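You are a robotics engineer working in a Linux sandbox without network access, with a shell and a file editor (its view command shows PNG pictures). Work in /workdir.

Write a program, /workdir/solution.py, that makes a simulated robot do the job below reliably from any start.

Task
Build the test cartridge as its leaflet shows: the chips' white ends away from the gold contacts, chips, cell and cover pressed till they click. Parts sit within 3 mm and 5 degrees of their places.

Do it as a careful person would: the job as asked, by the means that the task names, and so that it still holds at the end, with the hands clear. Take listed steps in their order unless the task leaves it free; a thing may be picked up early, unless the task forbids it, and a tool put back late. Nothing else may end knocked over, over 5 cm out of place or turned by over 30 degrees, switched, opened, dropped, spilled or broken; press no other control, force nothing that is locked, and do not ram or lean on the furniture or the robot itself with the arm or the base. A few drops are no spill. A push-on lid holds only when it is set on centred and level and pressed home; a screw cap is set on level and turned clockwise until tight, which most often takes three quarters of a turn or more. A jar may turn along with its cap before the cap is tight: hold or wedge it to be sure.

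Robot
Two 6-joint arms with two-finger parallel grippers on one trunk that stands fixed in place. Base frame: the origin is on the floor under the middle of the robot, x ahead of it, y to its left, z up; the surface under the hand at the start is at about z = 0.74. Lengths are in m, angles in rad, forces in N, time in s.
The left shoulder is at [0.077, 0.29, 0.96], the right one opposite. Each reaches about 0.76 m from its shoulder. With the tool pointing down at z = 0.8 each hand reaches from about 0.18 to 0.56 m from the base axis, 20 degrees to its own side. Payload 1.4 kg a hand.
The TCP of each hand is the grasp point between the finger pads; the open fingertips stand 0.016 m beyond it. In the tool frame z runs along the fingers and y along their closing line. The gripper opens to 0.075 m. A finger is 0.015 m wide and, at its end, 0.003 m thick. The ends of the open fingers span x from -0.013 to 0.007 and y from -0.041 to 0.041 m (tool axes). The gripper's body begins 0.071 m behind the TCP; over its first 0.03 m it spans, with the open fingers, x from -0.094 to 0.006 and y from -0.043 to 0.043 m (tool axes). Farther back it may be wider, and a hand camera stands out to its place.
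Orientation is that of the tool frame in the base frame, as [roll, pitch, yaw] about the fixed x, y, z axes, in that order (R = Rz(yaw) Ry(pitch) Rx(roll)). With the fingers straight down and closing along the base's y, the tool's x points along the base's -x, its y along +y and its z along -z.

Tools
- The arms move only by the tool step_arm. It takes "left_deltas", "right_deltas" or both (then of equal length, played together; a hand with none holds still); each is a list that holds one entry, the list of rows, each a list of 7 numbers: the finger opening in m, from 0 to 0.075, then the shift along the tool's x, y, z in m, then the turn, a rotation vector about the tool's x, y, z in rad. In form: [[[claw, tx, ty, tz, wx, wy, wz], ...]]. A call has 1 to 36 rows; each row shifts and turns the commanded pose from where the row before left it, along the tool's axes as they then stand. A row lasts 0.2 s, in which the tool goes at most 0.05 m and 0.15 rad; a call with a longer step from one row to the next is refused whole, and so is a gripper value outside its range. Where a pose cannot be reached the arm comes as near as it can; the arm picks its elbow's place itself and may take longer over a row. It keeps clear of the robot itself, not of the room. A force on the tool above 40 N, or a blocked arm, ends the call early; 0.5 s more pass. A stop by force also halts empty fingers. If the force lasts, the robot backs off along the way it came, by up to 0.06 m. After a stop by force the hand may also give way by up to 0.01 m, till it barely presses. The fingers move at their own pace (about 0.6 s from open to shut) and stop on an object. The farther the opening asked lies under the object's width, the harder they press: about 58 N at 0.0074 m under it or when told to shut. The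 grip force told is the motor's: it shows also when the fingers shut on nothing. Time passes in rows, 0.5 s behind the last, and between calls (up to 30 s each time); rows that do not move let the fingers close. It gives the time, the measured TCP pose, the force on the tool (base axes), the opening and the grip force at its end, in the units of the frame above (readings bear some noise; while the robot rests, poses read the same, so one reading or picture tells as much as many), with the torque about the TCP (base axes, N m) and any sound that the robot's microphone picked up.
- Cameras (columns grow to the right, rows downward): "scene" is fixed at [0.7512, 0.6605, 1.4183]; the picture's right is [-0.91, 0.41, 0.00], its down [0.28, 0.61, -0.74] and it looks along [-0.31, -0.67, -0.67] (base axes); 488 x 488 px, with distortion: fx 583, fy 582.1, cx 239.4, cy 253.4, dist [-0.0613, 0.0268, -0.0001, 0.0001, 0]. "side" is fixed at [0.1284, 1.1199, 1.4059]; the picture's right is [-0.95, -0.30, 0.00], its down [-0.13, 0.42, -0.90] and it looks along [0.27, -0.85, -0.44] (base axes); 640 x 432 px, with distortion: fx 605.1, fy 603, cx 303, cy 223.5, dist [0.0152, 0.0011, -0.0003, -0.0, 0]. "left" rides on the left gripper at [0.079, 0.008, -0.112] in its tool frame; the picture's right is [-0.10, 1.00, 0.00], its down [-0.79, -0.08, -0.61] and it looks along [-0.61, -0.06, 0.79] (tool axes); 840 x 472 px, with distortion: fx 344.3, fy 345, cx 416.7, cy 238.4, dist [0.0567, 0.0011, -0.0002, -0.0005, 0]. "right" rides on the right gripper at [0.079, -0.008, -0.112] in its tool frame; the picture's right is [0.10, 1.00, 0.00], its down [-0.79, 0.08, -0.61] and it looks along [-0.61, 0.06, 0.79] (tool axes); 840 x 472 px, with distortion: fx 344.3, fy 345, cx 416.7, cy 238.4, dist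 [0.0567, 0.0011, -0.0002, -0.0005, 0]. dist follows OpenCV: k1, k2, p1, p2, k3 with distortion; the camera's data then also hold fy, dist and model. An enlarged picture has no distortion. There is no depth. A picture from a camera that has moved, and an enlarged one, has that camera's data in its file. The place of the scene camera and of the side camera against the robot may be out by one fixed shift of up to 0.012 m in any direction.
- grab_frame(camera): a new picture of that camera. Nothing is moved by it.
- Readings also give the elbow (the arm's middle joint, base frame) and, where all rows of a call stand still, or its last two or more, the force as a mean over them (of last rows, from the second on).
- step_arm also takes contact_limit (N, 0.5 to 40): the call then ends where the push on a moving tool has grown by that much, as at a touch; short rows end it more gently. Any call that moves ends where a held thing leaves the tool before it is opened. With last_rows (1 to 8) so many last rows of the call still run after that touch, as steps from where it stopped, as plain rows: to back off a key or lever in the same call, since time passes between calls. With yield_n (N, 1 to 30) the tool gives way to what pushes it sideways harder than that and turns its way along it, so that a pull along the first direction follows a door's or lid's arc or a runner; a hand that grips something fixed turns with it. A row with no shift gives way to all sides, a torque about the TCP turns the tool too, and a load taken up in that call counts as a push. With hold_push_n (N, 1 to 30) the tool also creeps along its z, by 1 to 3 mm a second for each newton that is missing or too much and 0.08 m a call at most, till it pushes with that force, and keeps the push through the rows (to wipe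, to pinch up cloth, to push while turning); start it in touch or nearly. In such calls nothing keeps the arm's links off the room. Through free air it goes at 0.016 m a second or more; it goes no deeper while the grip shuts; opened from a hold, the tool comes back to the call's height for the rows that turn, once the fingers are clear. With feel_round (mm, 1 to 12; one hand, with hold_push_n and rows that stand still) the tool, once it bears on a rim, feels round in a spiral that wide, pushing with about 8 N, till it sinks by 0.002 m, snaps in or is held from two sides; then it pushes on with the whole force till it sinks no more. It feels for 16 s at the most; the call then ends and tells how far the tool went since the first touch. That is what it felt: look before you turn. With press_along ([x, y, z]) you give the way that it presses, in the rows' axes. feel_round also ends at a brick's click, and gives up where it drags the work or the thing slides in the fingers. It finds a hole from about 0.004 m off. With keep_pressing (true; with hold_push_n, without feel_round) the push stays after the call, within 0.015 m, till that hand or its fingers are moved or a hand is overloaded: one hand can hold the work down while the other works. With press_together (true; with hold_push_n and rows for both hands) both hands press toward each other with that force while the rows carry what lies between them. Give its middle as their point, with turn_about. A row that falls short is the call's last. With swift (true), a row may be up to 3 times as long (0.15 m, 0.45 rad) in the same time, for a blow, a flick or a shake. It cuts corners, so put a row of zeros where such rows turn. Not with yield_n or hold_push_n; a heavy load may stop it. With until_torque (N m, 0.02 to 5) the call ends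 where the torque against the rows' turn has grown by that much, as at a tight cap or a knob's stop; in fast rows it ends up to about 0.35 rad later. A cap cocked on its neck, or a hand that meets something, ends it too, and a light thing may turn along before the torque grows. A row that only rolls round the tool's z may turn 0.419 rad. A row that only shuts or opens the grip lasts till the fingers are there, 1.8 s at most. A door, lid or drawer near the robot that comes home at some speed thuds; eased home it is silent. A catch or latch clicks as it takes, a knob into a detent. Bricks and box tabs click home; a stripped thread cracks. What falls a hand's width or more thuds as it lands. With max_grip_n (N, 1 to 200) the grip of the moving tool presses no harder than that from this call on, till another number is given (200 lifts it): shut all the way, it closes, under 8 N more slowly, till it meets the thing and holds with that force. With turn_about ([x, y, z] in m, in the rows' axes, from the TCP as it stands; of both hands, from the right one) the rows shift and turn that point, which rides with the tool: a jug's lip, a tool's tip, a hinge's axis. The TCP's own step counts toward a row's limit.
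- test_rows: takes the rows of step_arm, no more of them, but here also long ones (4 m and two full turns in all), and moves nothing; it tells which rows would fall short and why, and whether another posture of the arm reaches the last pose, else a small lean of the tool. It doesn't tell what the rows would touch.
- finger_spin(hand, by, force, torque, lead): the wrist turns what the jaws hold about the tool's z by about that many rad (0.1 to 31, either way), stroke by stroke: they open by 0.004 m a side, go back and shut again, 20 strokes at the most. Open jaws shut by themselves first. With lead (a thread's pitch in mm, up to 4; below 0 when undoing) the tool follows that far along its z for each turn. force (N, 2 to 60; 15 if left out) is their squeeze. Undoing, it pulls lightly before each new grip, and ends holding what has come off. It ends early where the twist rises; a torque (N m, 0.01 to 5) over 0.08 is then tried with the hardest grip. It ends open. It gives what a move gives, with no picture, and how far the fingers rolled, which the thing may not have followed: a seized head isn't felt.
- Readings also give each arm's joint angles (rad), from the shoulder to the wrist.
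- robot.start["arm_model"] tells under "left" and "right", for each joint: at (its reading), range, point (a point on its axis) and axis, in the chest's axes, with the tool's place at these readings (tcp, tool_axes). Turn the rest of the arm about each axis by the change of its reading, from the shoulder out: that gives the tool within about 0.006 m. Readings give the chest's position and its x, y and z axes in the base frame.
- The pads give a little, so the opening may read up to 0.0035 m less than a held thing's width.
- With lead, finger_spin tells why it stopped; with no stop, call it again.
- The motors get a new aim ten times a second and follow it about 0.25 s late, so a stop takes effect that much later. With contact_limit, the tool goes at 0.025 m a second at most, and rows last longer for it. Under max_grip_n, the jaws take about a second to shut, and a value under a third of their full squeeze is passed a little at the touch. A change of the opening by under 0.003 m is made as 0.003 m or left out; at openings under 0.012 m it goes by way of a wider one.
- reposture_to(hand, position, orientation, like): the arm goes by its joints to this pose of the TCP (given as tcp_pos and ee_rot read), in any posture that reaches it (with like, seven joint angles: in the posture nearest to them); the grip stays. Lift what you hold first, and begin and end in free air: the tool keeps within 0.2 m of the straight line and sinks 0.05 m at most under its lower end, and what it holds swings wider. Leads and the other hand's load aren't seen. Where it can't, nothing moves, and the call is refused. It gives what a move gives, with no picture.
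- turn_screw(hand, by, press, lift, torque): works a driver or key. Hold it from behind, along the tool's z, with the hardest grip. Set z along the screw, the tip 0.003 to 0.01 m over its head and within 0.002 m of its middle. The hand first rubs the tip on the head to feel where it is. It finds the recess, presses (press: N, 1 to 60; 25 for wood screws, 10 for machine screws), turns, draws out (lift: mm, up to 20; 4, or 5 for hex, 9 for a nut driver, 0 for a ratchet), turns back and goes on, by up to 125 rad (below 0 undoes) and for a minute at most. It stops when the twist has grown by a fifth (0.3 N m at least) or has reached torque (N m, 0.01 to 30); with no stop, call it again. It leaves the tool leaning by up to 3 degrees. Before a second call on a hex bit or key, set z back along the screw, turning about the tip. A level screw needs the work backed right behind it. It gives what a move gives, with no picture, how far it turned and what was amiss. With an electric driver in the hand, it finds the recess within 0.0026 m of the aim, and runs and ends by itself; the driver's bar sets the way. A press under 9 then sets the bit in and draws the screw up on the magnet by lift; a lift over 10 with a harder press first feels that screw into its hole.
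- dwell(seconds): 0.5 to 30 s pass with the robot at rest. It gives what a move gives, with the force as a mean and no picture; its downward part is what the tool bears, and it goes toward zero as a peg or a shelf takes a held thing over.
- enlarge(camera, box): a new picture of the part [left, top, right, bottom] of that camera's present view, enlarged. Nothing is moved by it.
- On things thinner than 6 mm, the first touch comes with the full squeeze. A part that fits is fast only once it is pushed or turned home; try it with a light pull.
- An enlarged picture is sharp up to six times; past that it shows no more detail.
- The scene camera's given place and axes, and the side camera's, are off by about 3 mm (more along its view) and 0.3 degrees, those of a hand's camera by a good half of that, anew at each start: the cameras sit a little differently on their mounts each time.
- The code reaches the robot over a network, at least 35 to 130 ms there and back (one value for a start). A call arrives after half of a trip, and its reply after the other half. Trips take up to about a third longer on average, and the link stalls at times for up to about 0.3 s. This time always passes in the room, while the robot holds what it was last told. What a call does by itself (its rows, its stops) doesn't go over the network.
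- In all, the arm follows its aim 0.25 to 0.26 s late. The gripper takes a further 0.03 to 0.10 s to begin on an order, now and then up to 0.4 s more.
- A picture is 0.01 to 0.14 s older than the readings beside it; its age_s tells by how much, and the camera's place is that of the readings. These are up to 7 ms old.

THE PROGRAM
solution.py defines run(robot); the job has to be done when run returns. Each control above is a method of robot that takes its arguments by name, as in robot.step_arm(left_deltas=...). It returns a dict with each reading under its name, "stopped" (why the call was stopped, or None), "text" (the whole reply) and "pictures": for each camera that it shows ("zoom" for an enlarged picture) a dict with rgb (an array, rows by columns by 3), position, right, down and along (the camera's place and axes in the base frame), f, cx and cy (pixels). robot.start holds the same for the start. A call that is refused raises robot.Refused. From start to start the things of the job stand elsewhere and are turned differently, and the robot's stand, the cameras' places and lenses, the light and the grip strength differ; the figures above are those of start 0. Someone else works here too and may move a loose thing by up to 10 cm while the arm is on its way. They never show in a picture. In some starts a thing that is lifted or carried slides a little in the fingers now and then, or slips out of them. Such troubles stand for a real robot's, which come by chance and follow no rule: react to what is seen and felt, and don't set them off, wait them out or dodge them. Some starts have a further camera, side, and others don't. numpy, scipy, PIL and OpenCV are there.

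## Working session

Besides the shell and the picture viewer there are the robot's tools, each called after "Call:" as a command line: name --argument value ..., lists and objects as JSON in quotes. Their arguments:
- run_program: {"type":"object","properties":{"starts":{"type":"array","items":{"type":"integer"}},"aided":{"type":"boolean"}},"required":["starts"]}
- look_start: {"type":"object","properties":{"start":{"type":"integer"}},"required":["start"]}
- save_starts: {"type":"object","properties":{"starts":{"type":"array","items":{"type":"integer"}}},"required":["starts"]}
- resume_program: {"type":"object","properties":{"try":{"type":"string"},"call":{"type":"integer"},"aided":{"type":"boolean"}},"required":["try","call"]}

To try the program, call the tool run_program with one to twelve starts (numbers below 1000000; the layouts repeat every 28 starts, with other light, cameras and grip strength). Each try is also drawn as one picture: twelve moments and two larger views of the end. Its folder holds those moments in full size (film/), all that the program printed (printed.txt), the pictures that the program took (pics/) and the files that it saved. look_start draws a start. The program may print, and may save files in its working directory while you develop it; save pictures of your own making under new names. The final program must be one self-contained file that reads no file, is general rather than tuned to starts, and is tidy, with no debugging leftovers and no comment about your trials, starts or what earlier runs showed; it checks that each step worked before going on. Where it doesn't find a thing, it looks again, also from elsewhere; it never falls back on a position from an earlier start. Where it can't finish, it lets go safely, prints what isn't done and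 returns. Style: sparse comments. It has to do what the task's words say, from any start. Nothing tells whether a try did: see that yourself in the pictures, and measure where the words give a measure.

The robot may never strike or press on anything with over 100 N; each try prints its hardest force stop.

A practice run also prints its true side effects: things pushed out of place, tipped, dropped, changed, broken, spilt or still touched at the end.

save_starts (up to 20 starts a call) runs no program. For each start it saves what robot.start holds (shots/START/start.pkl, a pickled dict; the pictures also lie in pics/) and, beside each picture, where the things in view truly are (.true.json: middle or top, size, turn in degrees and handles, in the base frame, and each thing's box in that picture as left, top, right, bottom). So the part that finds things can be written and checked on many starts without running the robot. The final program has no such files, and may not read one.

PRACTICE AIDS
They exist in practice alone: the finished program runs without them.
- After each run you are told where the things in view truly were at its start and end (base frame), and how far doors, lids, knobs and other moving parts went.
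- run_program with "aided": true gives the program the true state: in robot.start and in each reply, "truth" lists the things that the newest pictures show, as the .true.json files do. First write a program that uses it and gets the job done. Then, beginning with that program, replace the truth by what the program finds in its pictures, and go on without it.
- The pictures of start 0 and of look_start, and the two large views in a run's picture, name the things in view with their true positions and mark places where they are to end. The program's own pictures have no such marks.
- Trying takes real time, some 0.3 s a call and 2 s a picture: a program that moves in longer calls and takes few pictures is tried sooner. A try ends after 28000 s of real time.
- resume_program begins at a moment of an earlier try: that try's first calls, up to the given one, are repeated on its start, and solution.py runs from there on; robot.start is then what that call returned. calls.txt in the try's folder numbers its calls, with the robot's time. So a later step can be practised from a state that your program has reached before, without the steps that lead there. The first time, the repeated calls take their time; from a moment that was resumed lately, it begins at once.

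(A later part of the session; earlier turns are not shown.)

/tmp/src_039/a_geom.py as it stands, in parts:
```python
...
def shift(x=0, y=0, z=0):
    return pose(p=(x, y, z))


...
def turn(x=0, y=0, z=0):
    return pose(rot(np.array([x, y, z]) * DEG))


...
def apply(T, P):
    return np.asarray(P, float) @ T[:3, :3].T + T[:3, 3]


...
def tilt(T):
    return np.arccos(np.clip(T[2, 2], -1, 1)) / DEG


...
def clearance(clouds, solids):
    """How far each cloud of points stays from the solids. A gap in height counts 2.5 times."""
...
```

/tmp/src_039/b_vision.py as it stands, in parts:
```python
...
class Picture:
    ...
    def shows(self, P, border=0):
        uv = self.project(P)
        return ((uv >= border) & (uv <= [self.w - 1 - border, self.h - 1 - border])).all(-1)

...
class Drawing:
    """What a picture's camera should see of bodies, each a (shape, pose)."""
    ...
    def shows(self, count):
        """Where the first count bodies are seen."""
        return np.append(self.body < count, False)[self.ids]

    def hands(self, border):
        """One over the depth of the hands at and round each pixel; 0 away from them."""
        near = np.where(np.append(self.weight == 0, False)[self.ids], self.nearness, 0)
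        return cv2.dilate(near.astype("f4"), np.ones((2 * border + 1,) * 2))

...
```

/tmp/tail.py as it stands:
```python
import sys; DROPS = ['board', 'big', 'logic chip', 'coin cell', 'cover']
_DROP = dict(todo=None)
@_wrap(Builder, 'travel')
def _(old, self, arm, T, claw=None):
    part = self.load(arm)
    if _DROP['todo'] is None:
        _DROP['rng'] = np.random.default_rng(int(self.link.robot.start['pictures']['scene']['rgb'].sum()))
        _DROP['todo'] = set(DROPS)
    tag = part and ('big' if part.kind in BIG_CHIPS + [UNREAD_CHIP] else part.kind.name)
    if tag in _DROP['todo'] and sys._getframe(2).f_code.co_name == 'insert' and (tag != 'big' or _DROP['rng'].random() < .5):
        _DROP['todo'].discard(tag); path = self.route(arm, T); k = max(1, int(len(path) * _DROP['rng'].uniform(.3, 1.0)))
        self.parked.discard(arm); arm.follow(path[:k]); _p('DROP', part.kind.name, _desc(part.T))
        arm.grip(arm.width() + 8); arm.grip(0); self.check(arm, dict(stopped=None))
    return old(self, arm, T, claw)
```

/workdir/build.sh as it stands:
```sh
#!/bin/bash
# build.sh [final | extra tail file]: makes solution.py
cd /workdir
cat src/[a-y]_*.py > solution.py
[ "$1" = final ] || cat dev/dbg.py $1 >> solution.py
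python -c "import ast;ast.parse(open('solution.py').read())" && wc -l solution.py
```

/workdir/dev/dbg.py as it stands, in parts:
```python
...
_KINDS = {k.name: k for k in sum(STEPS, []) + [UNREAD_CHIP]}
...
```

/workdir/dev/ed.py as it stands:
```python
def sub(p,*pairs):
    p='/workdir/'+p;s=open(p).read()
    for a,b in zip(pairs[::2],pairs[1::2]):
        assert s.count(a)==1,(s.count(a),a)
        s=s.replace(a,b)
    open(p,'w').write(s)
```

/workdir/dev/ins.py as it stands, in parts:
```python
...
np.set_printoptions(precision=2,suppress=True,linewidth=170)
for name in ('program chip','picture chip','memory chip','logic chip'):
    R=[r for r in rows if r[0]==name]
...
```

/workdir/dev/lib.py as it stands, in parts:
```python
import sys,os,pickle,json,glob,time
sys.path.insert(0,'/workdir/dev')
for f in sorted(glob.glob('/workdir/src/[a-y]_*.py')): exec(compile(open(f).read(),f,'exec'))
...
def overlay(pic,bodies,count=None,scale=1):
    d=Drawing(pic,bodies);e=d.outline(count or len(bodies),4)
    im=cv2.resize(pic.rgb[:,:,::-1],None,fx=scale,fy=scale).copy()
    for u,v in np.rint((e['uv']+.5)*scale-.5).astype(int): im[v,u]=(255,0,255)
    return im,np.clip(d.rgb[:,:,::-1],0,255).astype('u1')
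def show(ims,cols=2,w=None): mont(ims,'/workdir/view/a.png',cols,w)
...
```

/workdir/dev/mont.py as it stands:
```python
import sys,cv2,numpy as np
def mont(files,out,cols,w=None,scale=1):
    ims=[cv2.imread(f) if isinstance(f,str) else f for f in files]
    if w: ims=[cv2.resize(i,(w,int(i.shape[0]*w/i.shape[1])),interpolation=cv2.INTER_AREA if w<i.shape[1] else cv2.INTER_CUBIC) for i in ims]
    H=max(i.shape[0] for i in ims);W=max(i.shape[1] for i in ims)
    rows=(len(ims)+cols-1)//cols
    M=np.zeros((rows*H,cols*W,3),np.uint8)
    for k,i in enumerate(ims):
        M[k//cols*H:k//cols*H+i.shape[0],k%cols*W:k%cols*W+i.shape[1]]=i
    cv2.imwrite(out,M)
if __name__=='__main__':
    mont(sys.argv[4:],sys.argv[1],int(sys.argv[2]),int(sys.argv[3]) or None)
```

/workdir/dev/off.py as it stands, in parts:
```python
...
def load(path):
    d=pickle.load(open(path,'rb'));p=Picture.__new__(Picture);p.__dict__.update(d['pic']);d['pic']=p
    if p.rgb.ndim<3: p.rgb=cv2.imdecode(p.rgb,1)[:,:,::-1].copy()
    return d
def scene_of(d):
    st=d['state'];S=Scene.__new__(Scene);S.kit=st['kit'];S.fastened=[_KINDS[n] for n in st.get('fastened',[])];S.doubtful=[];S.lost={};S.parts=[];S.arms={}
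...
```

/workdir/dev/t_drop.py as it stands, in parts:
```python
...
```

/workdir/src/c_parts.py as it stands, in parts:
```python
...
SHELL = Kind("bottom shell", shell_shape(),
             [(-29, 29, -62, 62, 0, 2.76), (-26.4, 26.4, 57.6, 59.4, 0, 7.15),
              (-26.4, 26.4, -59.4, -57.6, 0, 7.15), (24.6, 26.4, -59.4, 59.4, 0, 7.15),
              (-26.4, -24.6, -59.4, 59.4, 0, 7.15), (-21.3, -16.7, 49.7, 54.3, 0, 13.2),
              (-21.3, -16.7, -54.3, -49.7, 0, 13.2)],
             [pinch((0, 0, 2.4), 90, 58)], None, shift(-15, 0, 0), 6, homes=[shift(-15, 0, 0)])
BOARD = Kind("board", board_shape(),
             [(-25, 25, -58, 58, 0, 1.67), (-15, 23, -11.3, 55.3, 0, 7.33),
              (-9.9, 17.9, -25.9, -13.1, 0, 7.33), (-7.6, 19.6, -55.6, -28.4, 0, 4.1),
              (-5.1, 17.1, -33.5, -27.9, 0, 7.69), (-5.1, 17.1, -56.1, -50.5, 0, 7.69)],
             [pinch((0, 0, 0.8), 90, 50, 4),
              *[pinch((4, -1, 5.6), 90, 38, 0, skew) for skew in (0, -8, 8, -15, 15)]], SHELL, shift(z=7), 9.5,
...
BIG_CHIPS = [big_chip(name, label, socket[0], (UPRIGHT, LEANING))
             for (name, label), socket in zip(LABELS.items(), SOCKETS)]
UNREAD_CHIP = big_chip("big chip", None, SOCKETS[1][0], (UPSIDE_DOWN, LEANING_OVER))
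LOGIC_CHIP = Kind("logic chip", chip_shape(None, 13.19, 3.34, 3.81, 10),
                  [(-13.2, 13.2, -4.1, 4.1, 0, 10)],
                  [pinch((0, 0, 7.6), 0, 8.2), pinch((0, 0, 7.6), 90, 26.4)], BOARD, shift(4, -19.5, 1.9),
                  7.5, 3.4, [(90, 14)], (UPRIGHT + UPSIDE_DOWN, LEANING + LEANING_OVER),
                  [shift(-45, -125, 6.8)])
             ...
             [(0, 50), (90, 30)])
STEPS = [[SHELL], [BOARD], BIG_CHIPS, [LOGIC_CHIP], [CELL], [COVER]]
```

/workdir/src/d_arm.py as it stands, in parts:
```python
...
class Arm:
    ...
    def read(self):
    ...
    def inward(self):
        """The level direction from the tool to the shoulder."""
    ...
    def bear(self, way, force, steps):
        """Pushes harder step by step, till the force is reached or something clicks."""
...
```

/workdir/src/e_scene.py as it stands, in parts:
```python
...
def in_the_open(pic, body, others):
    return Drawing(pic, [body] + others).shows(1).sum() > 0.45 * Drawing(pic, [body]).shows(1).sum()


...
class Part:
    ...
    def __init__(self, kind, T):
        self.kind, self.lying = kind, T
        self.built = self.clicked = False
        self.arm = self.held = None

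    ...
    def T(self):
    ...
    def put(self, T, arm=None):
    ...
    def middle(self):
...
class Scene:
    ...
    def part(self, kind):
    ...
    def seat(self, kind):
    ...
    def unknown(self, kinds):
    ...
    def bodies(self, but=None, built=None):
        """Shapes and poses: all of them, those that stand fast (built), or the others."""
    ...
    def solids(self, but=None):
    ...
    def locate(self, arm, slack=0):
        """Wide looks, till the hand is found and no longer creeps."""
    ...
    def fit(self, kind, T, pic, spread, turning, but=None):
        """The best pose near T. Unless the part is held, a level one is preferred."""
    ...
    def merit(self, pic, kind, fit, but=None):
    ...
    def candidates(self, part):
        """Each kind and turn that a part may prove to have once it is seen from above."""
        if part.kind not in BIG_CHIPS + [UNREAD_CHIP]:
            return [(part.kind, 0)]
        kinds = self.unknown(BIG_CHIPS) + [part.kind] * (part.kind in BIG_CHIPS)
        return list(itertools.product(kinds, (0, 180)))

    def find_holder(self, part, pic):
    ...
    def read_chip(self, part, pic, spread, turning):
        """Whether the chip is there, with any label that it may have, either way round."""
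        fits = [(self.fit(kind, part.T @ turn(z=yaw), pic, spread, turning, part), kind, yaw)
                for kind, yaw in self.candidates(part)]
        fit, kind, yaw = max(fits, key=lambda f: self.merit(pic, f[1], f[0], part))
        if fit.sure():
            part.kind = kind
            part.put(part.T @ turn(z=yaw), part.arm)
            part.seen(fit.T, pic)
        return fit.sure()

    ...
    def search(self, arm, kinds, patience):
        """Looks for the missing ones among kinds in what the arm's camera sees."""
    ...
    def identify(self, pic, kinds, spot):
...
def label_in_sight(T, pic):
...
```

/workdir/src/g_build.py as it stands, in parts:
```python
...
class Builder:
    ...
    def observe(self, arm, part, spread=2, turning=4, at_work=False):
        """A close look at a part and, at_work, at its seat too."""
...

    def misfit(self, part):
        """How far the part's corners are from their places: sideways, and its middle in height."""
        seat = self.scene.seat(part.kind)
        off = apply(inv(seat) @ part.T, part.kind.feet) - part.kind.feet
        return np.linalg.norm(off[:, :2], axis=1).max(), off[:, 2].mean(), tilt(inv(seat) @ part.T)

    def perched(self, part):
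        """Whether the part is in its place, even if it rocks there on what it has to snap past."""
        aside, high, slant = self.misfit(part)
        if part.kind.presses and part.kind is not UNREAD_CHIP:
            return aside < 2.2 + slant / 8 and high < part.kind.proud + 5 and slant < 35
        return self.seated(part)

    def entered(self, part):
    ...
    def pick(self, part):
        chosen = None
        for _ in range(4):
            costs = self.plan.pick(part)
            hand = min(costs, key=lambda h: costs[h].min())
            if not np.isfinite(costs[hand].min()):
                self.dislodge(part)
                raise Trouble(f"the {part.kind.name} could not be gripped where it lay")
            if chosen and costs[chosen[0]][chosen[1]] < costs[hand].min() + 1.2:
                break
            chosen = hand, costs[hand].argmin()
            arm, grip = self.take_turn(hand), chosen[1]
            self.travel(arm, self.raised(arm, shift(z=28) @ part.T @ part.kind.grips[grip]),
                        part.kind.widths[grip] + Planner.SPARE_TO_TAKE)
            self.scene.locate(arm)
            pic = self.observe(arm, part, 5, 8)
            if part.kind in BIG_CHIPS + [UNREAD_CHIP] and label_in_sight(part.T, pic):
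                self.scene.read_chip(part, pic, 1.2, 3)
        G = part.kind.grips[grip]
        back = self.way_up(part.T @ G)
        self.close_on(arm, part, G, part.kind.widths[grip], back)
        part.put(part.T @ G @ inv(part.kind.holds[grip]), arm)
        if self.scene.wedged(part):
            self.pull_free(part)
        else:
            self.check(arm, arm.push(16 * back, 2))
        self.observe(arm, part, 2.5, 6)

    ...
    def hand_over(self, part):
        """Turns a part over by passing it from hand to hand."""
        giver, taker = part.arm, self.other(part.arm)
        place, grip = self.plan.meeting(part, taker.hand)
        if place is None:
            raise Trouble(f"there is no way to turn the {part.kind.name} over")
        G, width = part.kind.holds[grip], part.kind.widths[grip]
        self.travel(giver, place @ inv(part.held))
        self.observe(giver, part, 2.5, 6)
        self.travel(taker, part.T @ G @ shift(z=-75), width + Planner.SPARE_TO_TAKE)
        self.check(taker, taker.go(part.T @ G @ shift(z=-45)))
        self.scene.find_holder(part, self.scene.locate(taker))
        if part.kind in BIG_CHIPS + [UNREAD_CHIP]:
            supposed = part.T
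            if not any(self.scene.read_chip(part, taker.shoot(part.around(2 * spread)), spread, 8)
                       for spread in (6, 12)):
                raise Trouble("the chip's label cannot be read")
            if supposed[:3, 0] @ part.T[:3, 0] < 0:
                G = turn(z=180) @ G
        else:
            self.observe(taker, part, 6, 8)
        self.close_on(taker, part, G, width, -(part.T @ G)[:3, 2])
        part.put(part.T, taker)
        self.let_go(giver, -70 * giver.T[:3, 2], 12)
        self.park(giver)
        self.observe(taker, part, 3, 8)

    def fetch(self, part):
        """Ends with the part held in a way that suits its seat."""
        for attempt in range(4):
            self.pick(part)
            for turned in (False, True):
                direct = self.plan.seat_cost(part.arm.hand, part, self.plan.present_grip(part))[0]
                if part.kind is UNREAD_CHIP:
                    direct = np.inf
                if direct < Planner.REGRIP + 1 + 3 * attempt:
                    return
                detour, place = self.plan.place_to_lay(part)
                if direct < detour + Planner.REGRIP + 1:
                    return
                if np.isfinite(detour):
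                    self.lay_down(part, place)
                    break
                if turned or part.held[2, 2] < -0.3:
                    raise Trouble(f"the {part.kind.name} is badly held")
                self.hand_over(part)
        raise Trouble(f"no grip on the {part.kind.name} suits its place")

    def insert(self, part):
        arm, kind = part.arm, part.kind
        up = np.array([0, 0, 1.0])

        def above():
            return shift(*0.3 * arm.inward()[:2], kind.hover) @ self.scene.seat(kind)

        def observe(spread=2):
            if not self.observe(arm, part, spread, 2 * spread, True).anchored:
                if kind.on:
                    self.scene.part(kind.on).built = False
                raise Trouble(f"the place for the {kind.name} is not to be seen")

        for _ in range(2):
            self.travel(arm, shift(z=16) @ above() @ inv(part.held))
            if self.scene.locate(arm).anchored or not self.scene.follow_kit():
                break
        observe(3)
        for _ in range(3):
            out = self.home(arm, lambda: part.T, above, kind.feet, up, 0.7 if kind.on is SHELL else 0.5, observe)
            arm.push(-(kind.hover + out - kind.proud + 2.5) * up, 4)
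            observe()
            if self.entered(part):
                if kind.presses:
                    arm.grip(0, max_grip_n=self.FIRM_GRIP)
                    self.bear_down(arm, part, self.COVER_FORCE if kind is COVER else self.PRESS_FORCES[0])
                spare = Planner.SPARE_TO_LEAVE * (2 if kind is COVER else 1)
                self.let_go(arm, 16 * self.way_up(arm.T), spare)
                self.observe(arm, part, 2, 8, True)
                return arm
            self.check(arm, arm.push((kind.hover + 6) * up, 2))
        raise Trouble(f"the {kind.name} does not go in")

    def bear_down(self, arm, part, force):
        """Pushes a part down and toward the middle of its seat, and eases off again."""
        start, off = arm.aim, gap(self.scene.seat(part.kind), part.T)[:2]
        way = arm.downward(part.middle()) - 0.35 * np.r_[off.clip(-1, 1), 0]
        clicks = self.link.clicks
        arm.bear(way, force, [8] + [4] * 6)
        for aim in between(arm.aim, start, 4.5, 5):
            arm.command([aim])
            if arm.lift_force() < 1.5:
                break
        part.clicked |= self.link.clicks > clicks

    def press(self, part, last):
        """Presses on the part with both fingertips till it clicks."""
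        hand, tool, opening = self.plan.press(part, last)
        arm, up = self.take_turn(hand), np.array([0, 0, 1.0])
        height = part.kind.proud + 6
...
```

```bash
cd /workdir && grep -h "read False" runs/04[3-9]_*/log.txt runs/05*/log.txt | head; cat > /tmp/e1.py <<'E'
import sys; sys.path.insert(0,'/workdir/dev')
from ed import sub
sub('src/c_parts.py','STEPS = [[SHELL]','CHIPS = BIG_CHIPS + [UNREAD_CHIP, LOGIC_CHIP]\nSTEPS = [[SHELL]')
sub('src/e_scene.py','''        self.built = self.clicked = False
''','''        self.built = self.clicked = self.jammed = False
        self.unread = kind in CHIPS  # its label and its white end are still to be seen from near
''','''        if part.kind not in BIG_CHIPS + [UNREAD_CHIP]:
            return [(part.kind, 0)]
        kinds = self.unknown(BIG_CHIPS) + [part.kind] * (part.kind in BIG_CHIPS)
        return list(itertools.product(kinds, (0, 180)))
''','''        kinds = [part.kind] * (part.kind is not UNREAD_CHIP)
        if part.kind in BIG_CHIPS + [UNREAD_CHIP]:
            kinds += self.unknown(BIG_CHIPS)
        return list(itertools.product(kinds, (0, 180) if part.kind in CHIPS else (0,)))
''','''            part.kind = kind
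''','''            part.kind, part.unread = kind, False
''')
sub('src/g_build.py','''    def misfit(self, part):
''','''    def examine(self, arm, part, spread, at_work=False):
        """A first look from near, which also tells a chip's kind and which way round it lies."""
        self.scene.locate(arm)
        pic = self.observe(arm, part, spread, 8, at_work)
        if part.kind in CHIPS and label_in_sight(part.T, pic):
            self.scene.read_chip(part, pic, 1.2, 3)

    def misfit(self, part):
''','''            self.scene.locate(arm)
            pic = self.observe(arm, part, 5, 8)
            if part.kind in BIG_CHIPS + [UNREAD_CHIP] and label_in_sight(part.T, pic):
                self.scene.read_chip(part, pic, 1.2, 3)
''','''            self.examine(arm, part, 5)
''','''        if part.kind in BIG_CHIPS + [UNREAD_CHIP]:
            supposed''','''        if part.kind in CHIPS:
            supposed''','''                if part.kind is UNREAD_CHIP:
                    direct = np.inf
''','''                if part.unread:
                    direct = np.inf
''','''        self.scene.locate(arm)
        self.observe(arm, part, 3, 8, part.kind.on is BOARD)
        return arm
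''','''        self.examine(arm, part, 3, part.kind.on is BOARD)
        return arm
''','''        if part.kind.presses and part.kind is not UNREAD_CHIP:
            return aside''','''        if part.kind.presses and part.kind is not UNREAD_CHIP and not part.jammed:
            return aside''','''        up = np.array([0, 0, 1.0])

        def above():
            return shift(*0.3 * arm.inward()[:2], kind.hover) @ self.scene.seat(kind)
''','''        up, creep = np.array([0, 0, 1.0]), 0.65 if kind.on is BOARD else 0.3

        def above():
            return shift(*creep * arm.inward()[:2], kind.hover) @ self.scene.seat(kind)
''','''            if self.entered(part):
                if kind.presses:
''','''            if self.entered(part):
                clicks = self.link.clicks
                if kind.presses:
''','''                self.observe(arm, part, 2, 8, True)
                return arm
''','''                part.clicked, part.jammed = self.link.clicks > clicks, False
                self.observe(arm, part, 2, 8, True)
                return arm
''','''        clicks = self.link.clicks
        arm.bear(way''','''        arm.bear(way''','''                break
        part.clicked |= self.link.clicks > clicks
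''','''                break
''','''        self.scene.locate(arm)
        for force in self.PRESS_FORCES:
''','''        self.scene.locate(arm)
        clicks = self.link.clicks
        for force in self.PRESS_FORCES:
''','''            self.observe(arm, part, 2, 8, True)
            if part.clicked or not self.perched(part):
                break
''','''            part.clicked |= self.link.clicks > clicks
            self.observe(arm, part, 2, 8, True)
            if part.clicked or not self.perched(part):
                return
        part.jammed = self.misfit(part)[1] > 2
''')
E
python /tmp/e1.py && ./build.sh && cat dev/lib.py | head -20
```

```text
[137]   read False big chip -> big chip [0. 0. 0. 0. 0. 0.]
[101]   read False big chip -> big chip [0. 0. 0. 0. 0. 0.]
[102]   read False big chip -> big chip [0. 0. 0. 0. 0. 0.]
[171]   read False big chip -> big chip [0. 0. 0. 0. 0. 0.]
[172]   read False big chip -> big chip [0. 0. 0. 0. 0. 0.]
2352 solution.py
import sys,os,pickle,json,glob,time
sys.path.insert(0,'/workdir/dev')
for f in sorted(glob.glob('/workdir/src/[a-y]_*.py')): exec(compile(open(f).read(),f,'exec'))
from mont import mont
np.set_printoptions(precision=2,suppress=True,linewidth=170)
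def readpose(s,h): return pose(Rotation.from_euler('xyz',s[h+'_ee_rot']).as_matrix(),np.array(s[h+'_tcp_pos'])*1000)
def overlay(pic,bodies,count=None,scale=1):
    d=Drawing(pic,bodies);e=d.outline(count or len(bodies),4)
    im=cv2.resize(pic.rgb[:,:,::-1],None,fx=scale,fy=scale).copy()
    for u,v in np.rint((e['uv']+.5)*scale-.5).astype(int): im[v,u]=(255,0,255)
    return im,np.clip(d.rgb[:,:,::-1],0,255).astype('u1')
def show(ims,cols=2,w=None): mont(ims,'/workdir/view/a.png',cols,w)
class Spy:
    "records every call and reply"
    def __init__(s,robot): s.robot=robot;s.start=robot.start;s.Refused=robot.Refused;s.log=[('start',{},robot.start)]
    def __getattr__(s,name):
        def call(**kw):
            r=getattr(s.robot,name)(**kw);s.log.append((name,kw,r));return r
        return call
    def note(s,tag,**kw): s.log.append(('note',dict(tag=tag,**kw),{}))
```

```bash
cd /workdir && cat > /tmp/t1.py <<'E'
import sys; sys.path.insert(0,'/workdir/dev')
from off import *
out=sys.stdout.write
ms=[]
for r in sorted(glob.glob('/workdir/runs/04[789]_*')+glob.glob('/workdir/runs/05[04]_*')):
    L=open(r+'/log.txt').read().split('\n')
    for l in L:
        if 'PICK logic' in l:
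            c=int(l[1:4]); f=next((g for k in range(c+1,c+12) for g in glob.glob(f'{r}/d{k:03d}_find.pkl')),None)
            if not f: continue
            d=load(f)
            if d['name']!='logic chip': continue
            S,part=scene_of(d); part.put(d['result'][0]); pic=d['pic']
            if not label_in_sight(part.T,pic): out(f'{f[14:]} hidden\n'); continue
            m=[S.merit(pic,k,S.fit(k,part.T@turn(z=y),pic,1.2,3,part),part) for k,y in S.candidates(part)]
            ms.append(m[0]-m[1])
            if m[0]-m[1]<.3: out(f'{f[14:]} {m}\n')
out(f'{len(ms)} {np.sort(ms)[[0,1,2,len(ms)//2]]}\n')
E
cd /tmp && time python t1.py
```

```text
054_start100/d401_find.pkl [np.float64(-0.17113720985575998), np.float64(-0.274477896619454)]
054_start106/d318_find.pkl hidden
054_start109/d303_find.pkl hidden
054_start109/d339_find.pkl hidden
054_start110/d282_find.pkl [np.float64(-0.10811788159855584), np.float64(-0.08998305681949914)]
054_start111/d288_find.pkl hidden
054_start112/d373_find.pkl hidden
71 [-0.02  0.1   0.54  0.62]
real	0m17.855s
user	0m26.170s
sys	0m1.418s
```

```bash
cd /workdir && for a in "100 385 430" "110 268 310"; do set -- $a; awk -F'[][]' -v a=$2 -v b=$3 '$2+0>=a && $2+0<=b' runs/054_start$1/log.txt | cut -c1-150; done; cat > /tmp/t2.py <<'E'
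import sys; sys.path.insert(0,'/workdir/dev')
from off import *
ims=[]
for f in ('054_start100/d401_find.pkl','054_start110/d282_find.pkl'):
    d=load('/workdir/runs/'+f); S,part=scene_of(d); part.put(d['result'][0])
    ims+= [d['pic'].rgb[:,:,::-1].copy(), overlay(d['pic'],[(part.kind.shape,part.T)]+S.bodies(part))[1]]
show(ims,2,600)
E
rm -f view/a.png; cd /tmp; python t2.py
```

```text
[385] identify logic chip [480.8  12.8 761. ] False (7.1s)
[387] search right [ 316.  -129.1 1004.4] yaw -0 tilt 160
[389] find logic chip False [-1.4 -0.4 -0.4  0.4 -0.   0.2] 0.38 51
[390] find logic chip True [-2.5 -2.4 -2.4  3.2 -4.4 -1.4] 0.51 40
[391] find logic chip False [ 0.1 -0.  -0.  -0.1 -1.2  0. ] 0.00 0
[392] identify logic chip [544.8 169.8 751. ] False (3.3s)
[393] identify logic chip [530.6  16.1 751. ] False (3.1s)
[394] identify logic chip [601.8   5.8 740. ] False (4.3s)
[395] FOUND logic chip [477.9  55.6 760. ] yaw -1 tilt 3
[395] identify logic chip [480.6  52.3 761. ] True (3.9s)
[395] PICK logic chip [477.9  55.6 760. ] yaw -1 tilt 3 t=586 real=1102
[395]   DISLODGE logic chip [477.9  55.6 760. ] yaw -1 tilt 3 t=586 real=1102
[395] Trouble: the logic chip could not be gripped where it lay
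[395] RECOVER t=586 real=1103
[398] kit [485.6  14.2 751. ] yaw -0 tilt 0 -0.4
[399] search left [416.7  55.5 900.1] yaw -0 tilt 170
[401] find logic chip False [ 0.8  1.7 -3.3  0.3  0.5  0.6] 0.36 28
[402] find logic chip False [-1.5  1.9 -2.1  0.3 -0.2  0. ] 0.28 47
[404] FOUND logic chip [450.  -88.8 751.1] yaw -0 tilt 0
[404] identify logic chip [445.7 -92.1 751. ] True (1.7s)
[404] PICK logic chip [450.  -88.8 751.1] yaw -0 tilt 0 t=612 real=1130
[408]   close right w 26.4 [449.1 -91.5 773.6] yaw 90 tilt 160
[412]   home 2 [-0.1  0.6  3.7] [-1.  -0.5 -1.2 -0.2  0.   0. ] look 0.78
[415]   gripped 25.5 [-0.2  0.2 -0.9 -0.5 -0.2  0.3]
[417] INSERT logic chip [448.4 -90.  766.3] yaw 0 tilt 1 t=633 real=1154
[426]   home 3 [0.1 2.3 3.2] [-0.7 -0.9 -0.2] [-0.2  0.  -0.1  0.4  0.   0.2] look 0.70
[428]   misfit [0.3 4.6 0.8] [-0.2 -0.1  4.6  0.7 -0.4 -0.1]
[430]   *** heard: snap
[268] Trouble: the logic chip slipped out of the fingers
[268] RECOVER t=391 real=710
[272] kit [490.2  14.8 751. ] yaw 0 tilt 0 0.0
[273] search right [424.7 -62.9 904.2] yaw -0 tilt 175
[275] find logic chip False [-0.2  1.1 -1.2  0.   0.4  3.3] 0.32 42
[276] find logic chip False [-1.6 -2.5 -1.9 -2.5 -3.2 -1.6] 0.37 73
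[277] find logic chip False [-2.4  2.  -1.4  0.3 -0.7 -0.8] 0.27 16
[278] FOUND logic chip [479.6  44.1 758.3] yaw 179 tilt 41
[278] identify logic chip [477.4  38.8 761. ] True (5.6s)
[278] PICK logic chip [479.6  44.1 758.3] yaw 179 tilt 41 t=402 real=732
[278]   DISLODGE logic chip [479.6  44.1 758.3] yaw 179 tilt 41 t=402 real=733
[282]     find logic chip False [ -0.1  -2.5   2.6 -22.2   0.3  -0.2] 0.43 22
[284]     find logic chip True [ -3.8  -2.9   4.7 -28.8   2.6   0.7] 0.61 28
[286]     home 1  [ 0.6  1.   2.4 -0.2  0.2 -0.2] look 0.81
[288] Trouble: the logic chip could not be gripped where it lay
[288] RECOVER t=426 real=758
[291] kit [491.1  14.5 751. ] yaw -0 tilt 0 -0.0
[292] search left [438.4  45.4 899. ] yaw -0 tilt 170
[294] find logic chip False [ 0.4  1.9 -2.9 -0.2  0.1  0.2] 0.37 31
[295] find logic chip False [-1.9  0.9  0.2 -0.6 -0.1 -0.1] 0.35 54
[296] find logic chip False [-0.2  1.2  1.3 -5.3 -2.3  0.5] 0.17 30
[297] FOUND logic chip [473.  -61.6 751.1] yaw -0 tilt 1
[297] identify logic chip [473.4 -57.9 751. ] True (1.4s)
[297] PICK logic chip [473.  -61.6 751.1] yaw -0 tilt 1 t=436 real=779
[301]   close right w 8.2 [470.7 -61.7 773.4] yaw 0 tilt 164
[305]   home 2 [-0.5  0.1  3.3] [-0.5  0.2 -0.9 -0.4 -0.   0.1] look 0.70
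[308]   gripped 6.9 [-0.8 -0.2 -0.8 -0.  -0.3 -0. ]
[310] INSERT logic chip [473.7 -62.2 765.5] yaw 1 tilt 0 t=459 real=805
```

View /workdir/view/a.png

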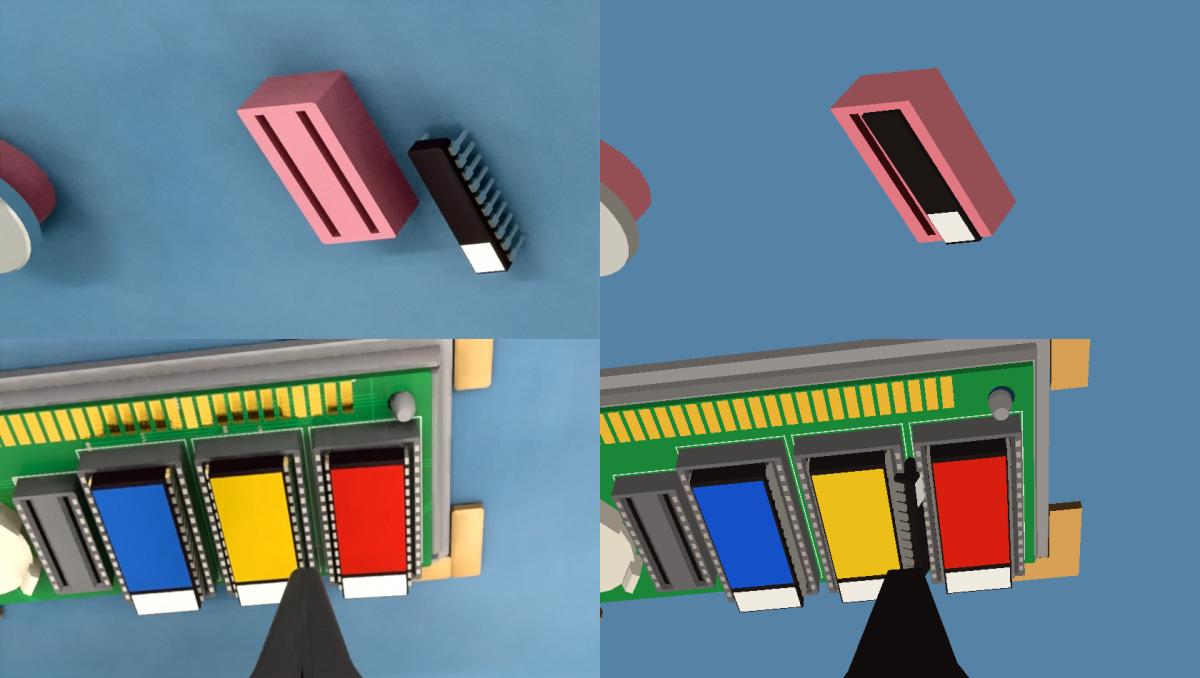

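```bash
cd /workdir && cat > /tmp/t3.py <<'E'
import sys; sys.path.insert(0,'/workdir/dev')
from off import *
import off
out=sys.stdout.write
def ratio(pic,bodies,others):
    without, drawing = Drawing(pic, others), Drawing(pic, bodies + others)
    mine, seen = drawing.shows(len(bodies)), np.log(pic.rgb + 25.0)
    rest = ~mine & (without.hands(9) == 0)
    seen -= np.median((seen - np.log(without.rgb + 25))[rest], 0)
    there, absent = ((seen - np.log(d.rgb + 25))[mine] for d in (drawing, without))
    there -= np.median(there).clip(-0.2, 0.2)
    return np.abs(there).max(1).mean(), np.abs(absent).max(1).mean()
for r in sorted(glob.glob('/workdir/runs/05[1-4]_*')):
    if not os.path.exists(r+'/log.txt'): continue
    for l in open(r+'/log.txt'):
        m=re.search(r'identify (logic chip|coin cell).* True',l)
        if m:
            f=f'{r}/d{int(l[1:4]):03d}_ident.pkl'
            if not os.path.exists(f): continue
            d=load(f); S,_=scene_of(d); n=len(S.parts); pic=d['pic']
            if not S.identify(pic,[_KINDS[k] for k in d['kinds']],d['spot']): out(f'{f[14:]} none\n'); continue
            p=S.parts.pop(); fit=S.fit(p.kind,p.T,pic,1,2); b=[(p.kind.shape,p.T)]
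            vis=Drawing(pic,b+S.bodies()).shows(1).sum()/Drawing(pic,b).shows(1).sum()
            deep=clearance(p.middle()[None],S.solids())
            out(f'{f[14:-10]} {p.kind.name} tilt {tilt(p.T):.0f} {fit.score:.2f} {fit.points} vis {vis:.2f} {np.array(ratio(pic,b,S.bodies()))} {deep:.1f}\n')
E
cd /tmp; time python t3.py
```

```text
054_start100/d395_ident.pkl none
054_start100/d404 logic chip tilt 0 0.79 101 vis 1.00 [0.29 1.09] 12.7
054_start100/d458 coin cell tilt 1 0.86 117 vis 1.00 [0.13 0.66] 6.8
054_start101/d362 logic chip tilt 15 0.92 82 vis 0.93 [0.18 1.25] -2.3
054_start101/d441 coin cell tilt 1 0.83 113 vis 1.00 [0.15 0.66] 7.3
054_start102/d374 logic chip tilt 1 0.83 95 vis 1.00 [0.25 1.19] 12.8
054_start104/d466 coin cell tilt 7 0.82 107 vis 1.00 [0.13 0.7 ] 5.3
054_start105/d318 logic chip tilt 24 0.75 128 vis 1.00 [0.25 0.93] 5.2
054_start106/d315 logic chip tilt 100 0.76 196 vis 1.00 [0.38 1.02] 10.8
054_start106/d385 coin cell tilt 180 0.88 94 vis 1.00 [0.15 0.6 ] 10.9
054_start108/d543 coin cell tilt 0 0.87 115 vis 1.00 [0.14 0.65] 6.3
054_start109/d300 logic chip tilt 179 0.66 130 vis 1.00 [0.32 1.17] 14.7
054_start109/d440 coin cell tilt 0 0.86 117 vis 1.00 [0.13 0.75] 6.4
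054_start110/d278_ident.pkl none
054_start110/d297 logic chip tilt 1 0.77 85 vis 1.00 [0.26 1.09] 6.9
054_start111/d285 logic chip tilt 154 0.78 279 vis 1.00 [0.3  1.07] 7.3
054_start111/d392 coin cell tilt 0 0.87 113 vis 0.99 [0.14 0.74] 6.3
054_start112/d369 logic chip tilt 180 0.93 103 vis 1.00 [0.24 1.43] 4.6
054_start112/d506 coin cell tilt 0 0.84 106 vis 1.00 [0.14 0.65] 6.5
real	0m44.991s
user	1m0.397s
sys	0m2.621s
```

```bash
cd /workdir && cat > /tmp/t4.py <<'E'
exec(open('/tmp/t3.py').read().split('for r in sorted')[0])
ims=[]
for r,c,s in (('054_start100',395,395),('054_start110',278,278)):
    d=load(f'/workdir/runs/{r}/d{c}_ident.pkl'); S,_=scene_of(d); pic=d['pic']
    st=pickle.load(open(f'/workdir/runs/{r}/s{s}.pkl','rb')); T=[p[1] for p in st['parts'] if p[0]=='logic chip'][0]
    b=[(LOGIC_CHIP.shape,T)]; fit=S.fit(LOGIC_CHIP,T,pic,1,2)
    vis=Drawing(pic,b+S.bodies()).shows(1).sum()/Drawing(pic,b).shows(1).sum()
    out(f'{fit.score:.2f} {fit.points} vis {vis:.2f} {np.array(ratio(pic,b,S.bodies()))} {clearance(apply(T,LOGIC_CHIP.middle)[None],S.solids())}\n')
    ims+=[pic.rgb[:,:,::-1].copy(),overlay(pic,b+S.bodies())[1]]
show(ims,2,600)
E
rm -f view/a.png; cd /tmp; python t4.py
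```

```text
0.84 54 vis 0.48 [0.52 0.7 ] -3.0452980995178223
0.65 45 vis 0.49 [0.6  0.74] -8.029382705688477
```

View /workdir/view/a.png

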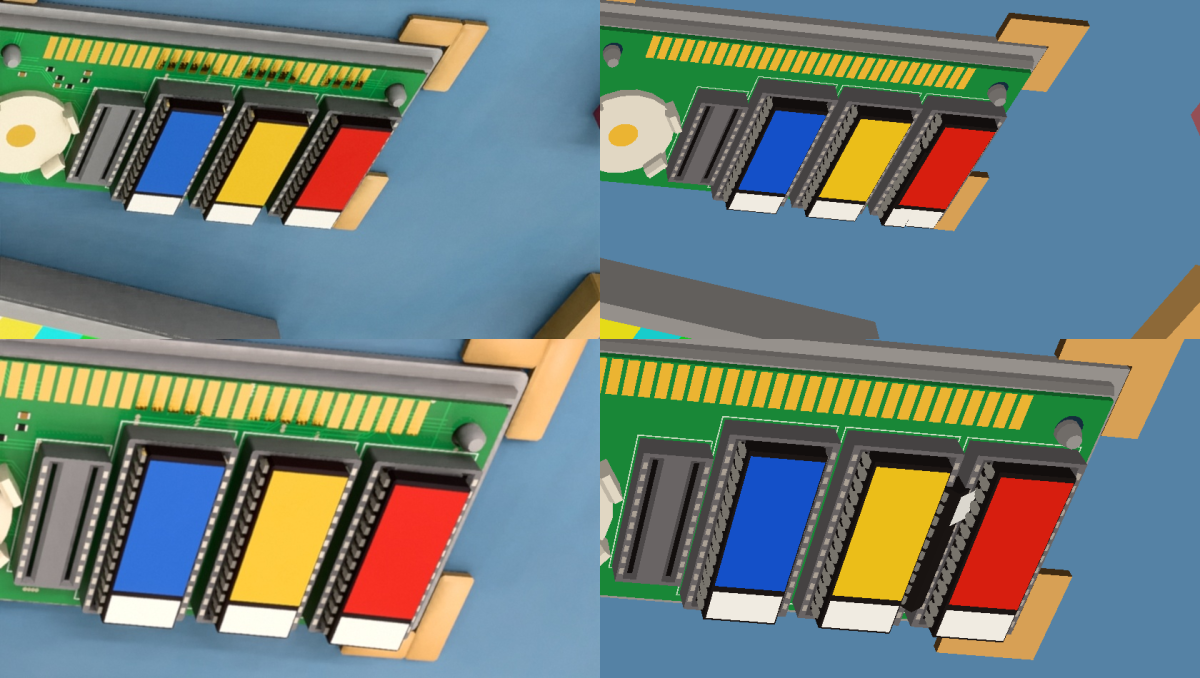

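```bash
cd /workdir && cat > /tmp/t5.py <<'E'
exec(open('/tmp/t3.py').read().split('for r in sorted')[0])
V=[]
for r in sorted(glob.glob('/workdir/runs/04[9]_*')+glob.glob('/workdir/runs/05[04]_*')):
    L=open(r+'/log.txt').read().split('\n')
    for i,l in enumerate(L):
        if re.search(r'identify .* True',l):
            f=f'{r}/d{int(l[1:4]):03d}_ident.pkl'
            d=load(f); S,_=scene_of(d); pic=d['pic']
            if not S.identify(pic,[_KINDS[k] for k in d['kinds']],d['spot']): continue
            p=S.parts.pop(); b=[(p.kind.shape,p.T)]
            vis=Drawing(pic,b+S.bodies()).shows(1).sum()/Drawing(pic,b).shows(1).sum(); V.append(vis)
            if vis<.85: out(f'{f[14:-10]} {p.kind.name} tilt {tilt(p.T):.0f} vis {vis:.2f} {np.array(ratio(pic,b,S.bodies()))}\n')
out(f'{len(V)}\n')
E
cd /tmp; time timeout 570 python t5.py
```

```text
054_start105/d017 big chip tilt 117 vis 0.50 [0.64 0.93]
054_start105/d195 big chip tilt 117 vis 0.50 [0.62 0.91]
211
real	5m29.421s
user	8m21.188s
sys	0m18.788s
```

```bash
cd /workdir && awk -F'[][]' '$2+0<=30 || $2+0>=170 && $2+0<=240' runs/054_start105/log.txt | cut -c1-150; rm -f view/a.png; python mont.py view/a.png 2 600 runs/054_start105/o017_*.jpg runs/054_start105/o195_*.jpg
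```

```text
[  2] mount left [-0.5  2.4 -1.6]
[  4] mount right [-0.5 -0.4 -0.2]
[  5] kit [473.6  18.3 751. ] yaw -0 tilt 0 -0.1
[  6] search left [ 316.   140.  1004.8] yaw -0 tilt 160
[  8] FOUND bottom shell [458.6  18.4 751. ] yaw -0 tilt 0
[  9] FOUND board [522.4 203.3 763.3] yaw -0 tilt 0
[ 10] FOUND logic chip [ 429.  -106.2  757.9] yaw -0 tilt 0
[ 11] FOUND coin cell [ 428.9 -176.4  761.1] yaw 0 tilt 1
[ 12] FOUND cover [ 521.8 -166.7  751.2] yaw 0 tilt 0
[ 12] identify cover [ 526.8 -166.   751. ] True (1.4s)
[ 13] FOUND picture chip [449.4 178.5 751.2] yaw 10 tilt 1
[ 13] identify program chip [444.  178.2 751. ] True (1.8s)
[ 14] FOUND memory chip [392.6  74.9 751.9] yaw -167 tilt 0
[ 14] identify program chip [397.   75.9 751. ] True (6.1s)
[ 15] identify program chip [ 532.4 -213.5  751. ] False (8.1s)
[ 16] identify program chip [437.1 178.3 751. ] False (9.4s)
[ 17] FOUND big chip [ 488.7 -162.9  762.2] yaw -90 tilt 113
[ 17] identify program chip [ 491.4 -150.6  751. ] True (14.6s)
[ 17] PICK board [522.4 203.3 763.3] yaw -0 tilt 0 t=11 real=87
[ 19]   look left wide [-0.5 -4.1  1.4  2.1  1.8 -0.2] 0.91 406
[ 22]   close left w 38.0 [525.9 203.2 782.7] yaw -90 tilt 170
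[ 26]   home 2 [0.2 2.4 1.3] [-0.6 -0.1  0.7 -0.2 -0.1 -0. ] look 0.91
[ 29]   gripped 37.2 [-0.  -0.9 -0.6 -0.3 -0.2  0. ]
[171]   *** heard: snap
[174]   bear True [ 4. -2.  6.] [ 3. -2. 13.] [ 1.  1. 15.] grip 49 [462.3  19.2 785.9] yaw -90 tilt 170
[177] misfit [0.2 0.5 0.5] [-0.2  0.   0.5 -0.5  0.   0.2]
[177] PICK big chip [ 488.7 -162.9  762.2] yaw -90 tilt 113 t=225 real=468
[177]   DISLODGE big chip [ 488.7 -162.9  762.2] yaw -90 tilt 113 t=225 real=468
[177] Trouble: the big chip could not be gripped where it lay
[177] RECOVER t=225 real=470
[180] kit [472.3  17.4 751. ] yaw -0 tilt 0 -0.1
[181] search right [ 447.5 -162.6  903.6] yaw 0 tilt 175
[182] look right wide [-0.8 -5.4 -1.  -1.1  1.9 -1.7] 0.81 1139
[185] identify program chip [459.5  22.7 761. ] False (3.0s)
[186] identify program chip [518.2 179.2 751. ] False (4.4s)
[187] identify program chip [ 488.8 -198.2  751. ] False (4.1s)
[188] identify program chip [ 524.  -137.1  751. ] False (3.4s)
[189] identify program chip [ 427.9 -111.5  751. ] False (3.2s)
[191] search left [ 315.9  140.  1005.2] yaw -0 tilt 160
[193] identify program chip [518.6 231.  751. ] False (2.6s)
[194] identify program chip [ 582.7 -180.2  740. ] False (4.1s)
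[195] FOUND big chip [ 487.8 -138.9  764.4] yaw 91 tilt 116
[195] identify program chip [ 491.3 -151.6  751. ] True (4.4s)
[195] PICK big chip [ 487.8 -138.9  764.4] yaw 91 tilt 116 t=262 real=547
[199]   find big chip False [ 3.  -3.6  2.2  1.   7.1  0.2] 0.22 46
[201]   find big chip False [ -1.4 -10.4   3.3   0.8  -9.7   0.2] 0.07 27
[201] Trouble: the big chip is not where it was
[201] RECOVER t=280 real=562
[204] kit [472.3  18.1 751. ] yaw -0 tilt 0 -0.1
[205] search right [ 445.4 -139.4  903.2] yaw 0 tilt 175
[207] identify program chip [ 509.1 -245.5  751. ] False (2.9s)
[208] identify program chip [ 535.7 -172.6  751. ] False (3.0s)
[209] identify program chip [426.8 138.5 751. ] False (3.2s)
[210] identify program chip [ 554.5 -241.   751. ] False (4.2s)
[211] identify program chip [441.5 -35.9 761. ] False (3.2s)
[213] search left [ 316.1  139.6 1004.9] yaw 0 tilt 160
[215] identify program chip [ 558.  -126.8  751. ] False (3.4s)
[216] identify program chip [ 429.2 -167.5  751. ] False (3.8s)
[217] identify program chip [ 542.8 -182.6  751. ] False (3.3s)
[218] identify program chip [429.6 242.2 751. ] False (3.1s)
[219] identify program chip [ 542.5 -231.1  751. ] False (3.0s)
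[221] search right [ 316.1 -130.3 1004.6] yaw 0 tilt 160
[223] FOUND big chip [343.7 174.2 750.1] yaw -117 tilt 180
[223] identify program chip [342.5 171.5 740. ] True (1.6s)
[223] PICK big chip [343.7 174.2 750.1] yaw -117 tilt 180 t=339 real=658
[227]   close left w 15.8 [343.8 174.3 756.2] yaw -117 tilt 175
[229]   home 1  [ 0.7  0.7  1.2 -0.2 -0.1 -0. ] look 0.87
[232]   gripped 15.1 [-0.8  0.5 -0.4 -0.3 -0.   0.1]
[234] HAND_OVER big chip [343.1 173.4 764.5] yaw -117 tilt 180 t=358 real=683
[240]   read True big chip -> program chip [-0.3 -4.  -0.2  0.2  0.1  0.5]
[240]   close right w 36.5 [370.4 -68.4 859.2] yaw 85 tilt 105
```

View /workdir/view/a.png

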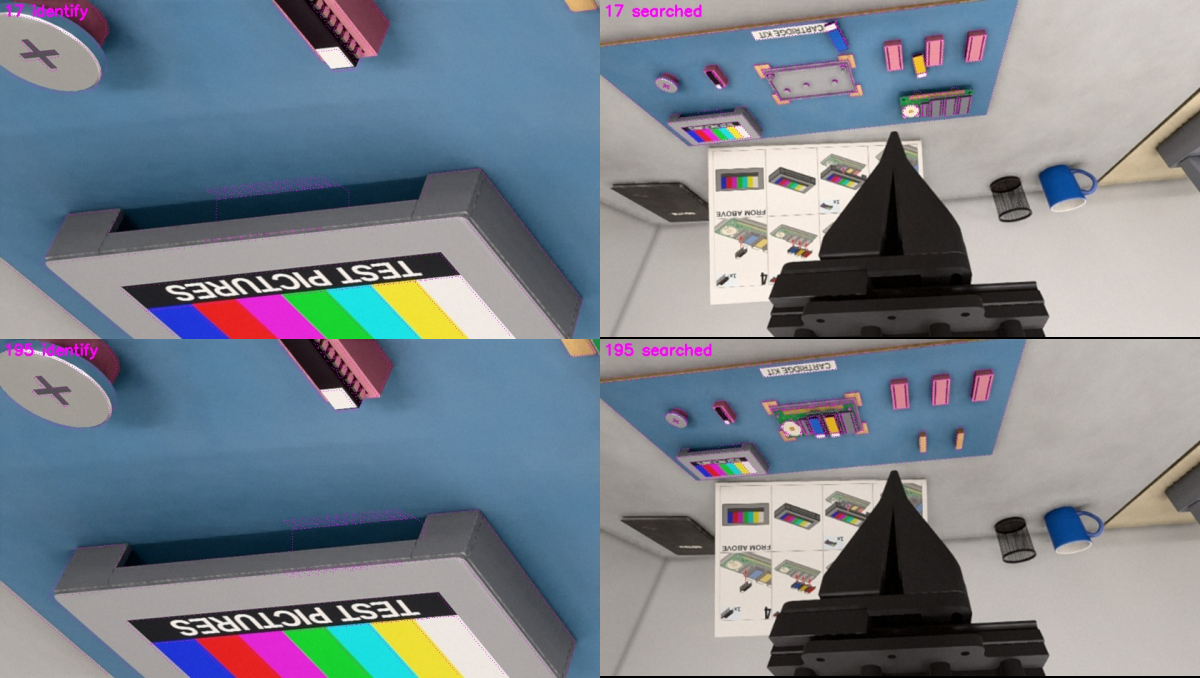

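```bash
cd /workdir && sed -i 's/shows(1).sum() > 0.45 \* Drawing/shows(1).sum() > 0.65 * Drawing/' src/e_scene.py && grep -n "0.65 \* Drawing" src/e_scene.py && (echo "import sys; DROPS = ['board','big','logic chip','coin cell','cover']"; cat dev/t_drop.py) > /tmp/tail.py; ./build.sh /tmp/tail.py
```

```text
93:    return Drawing(pic, [body] + others).shows(1).sum() > 0.65 * Drawing(pic, [body]).shows(1).sum()
2366 solution.py
```

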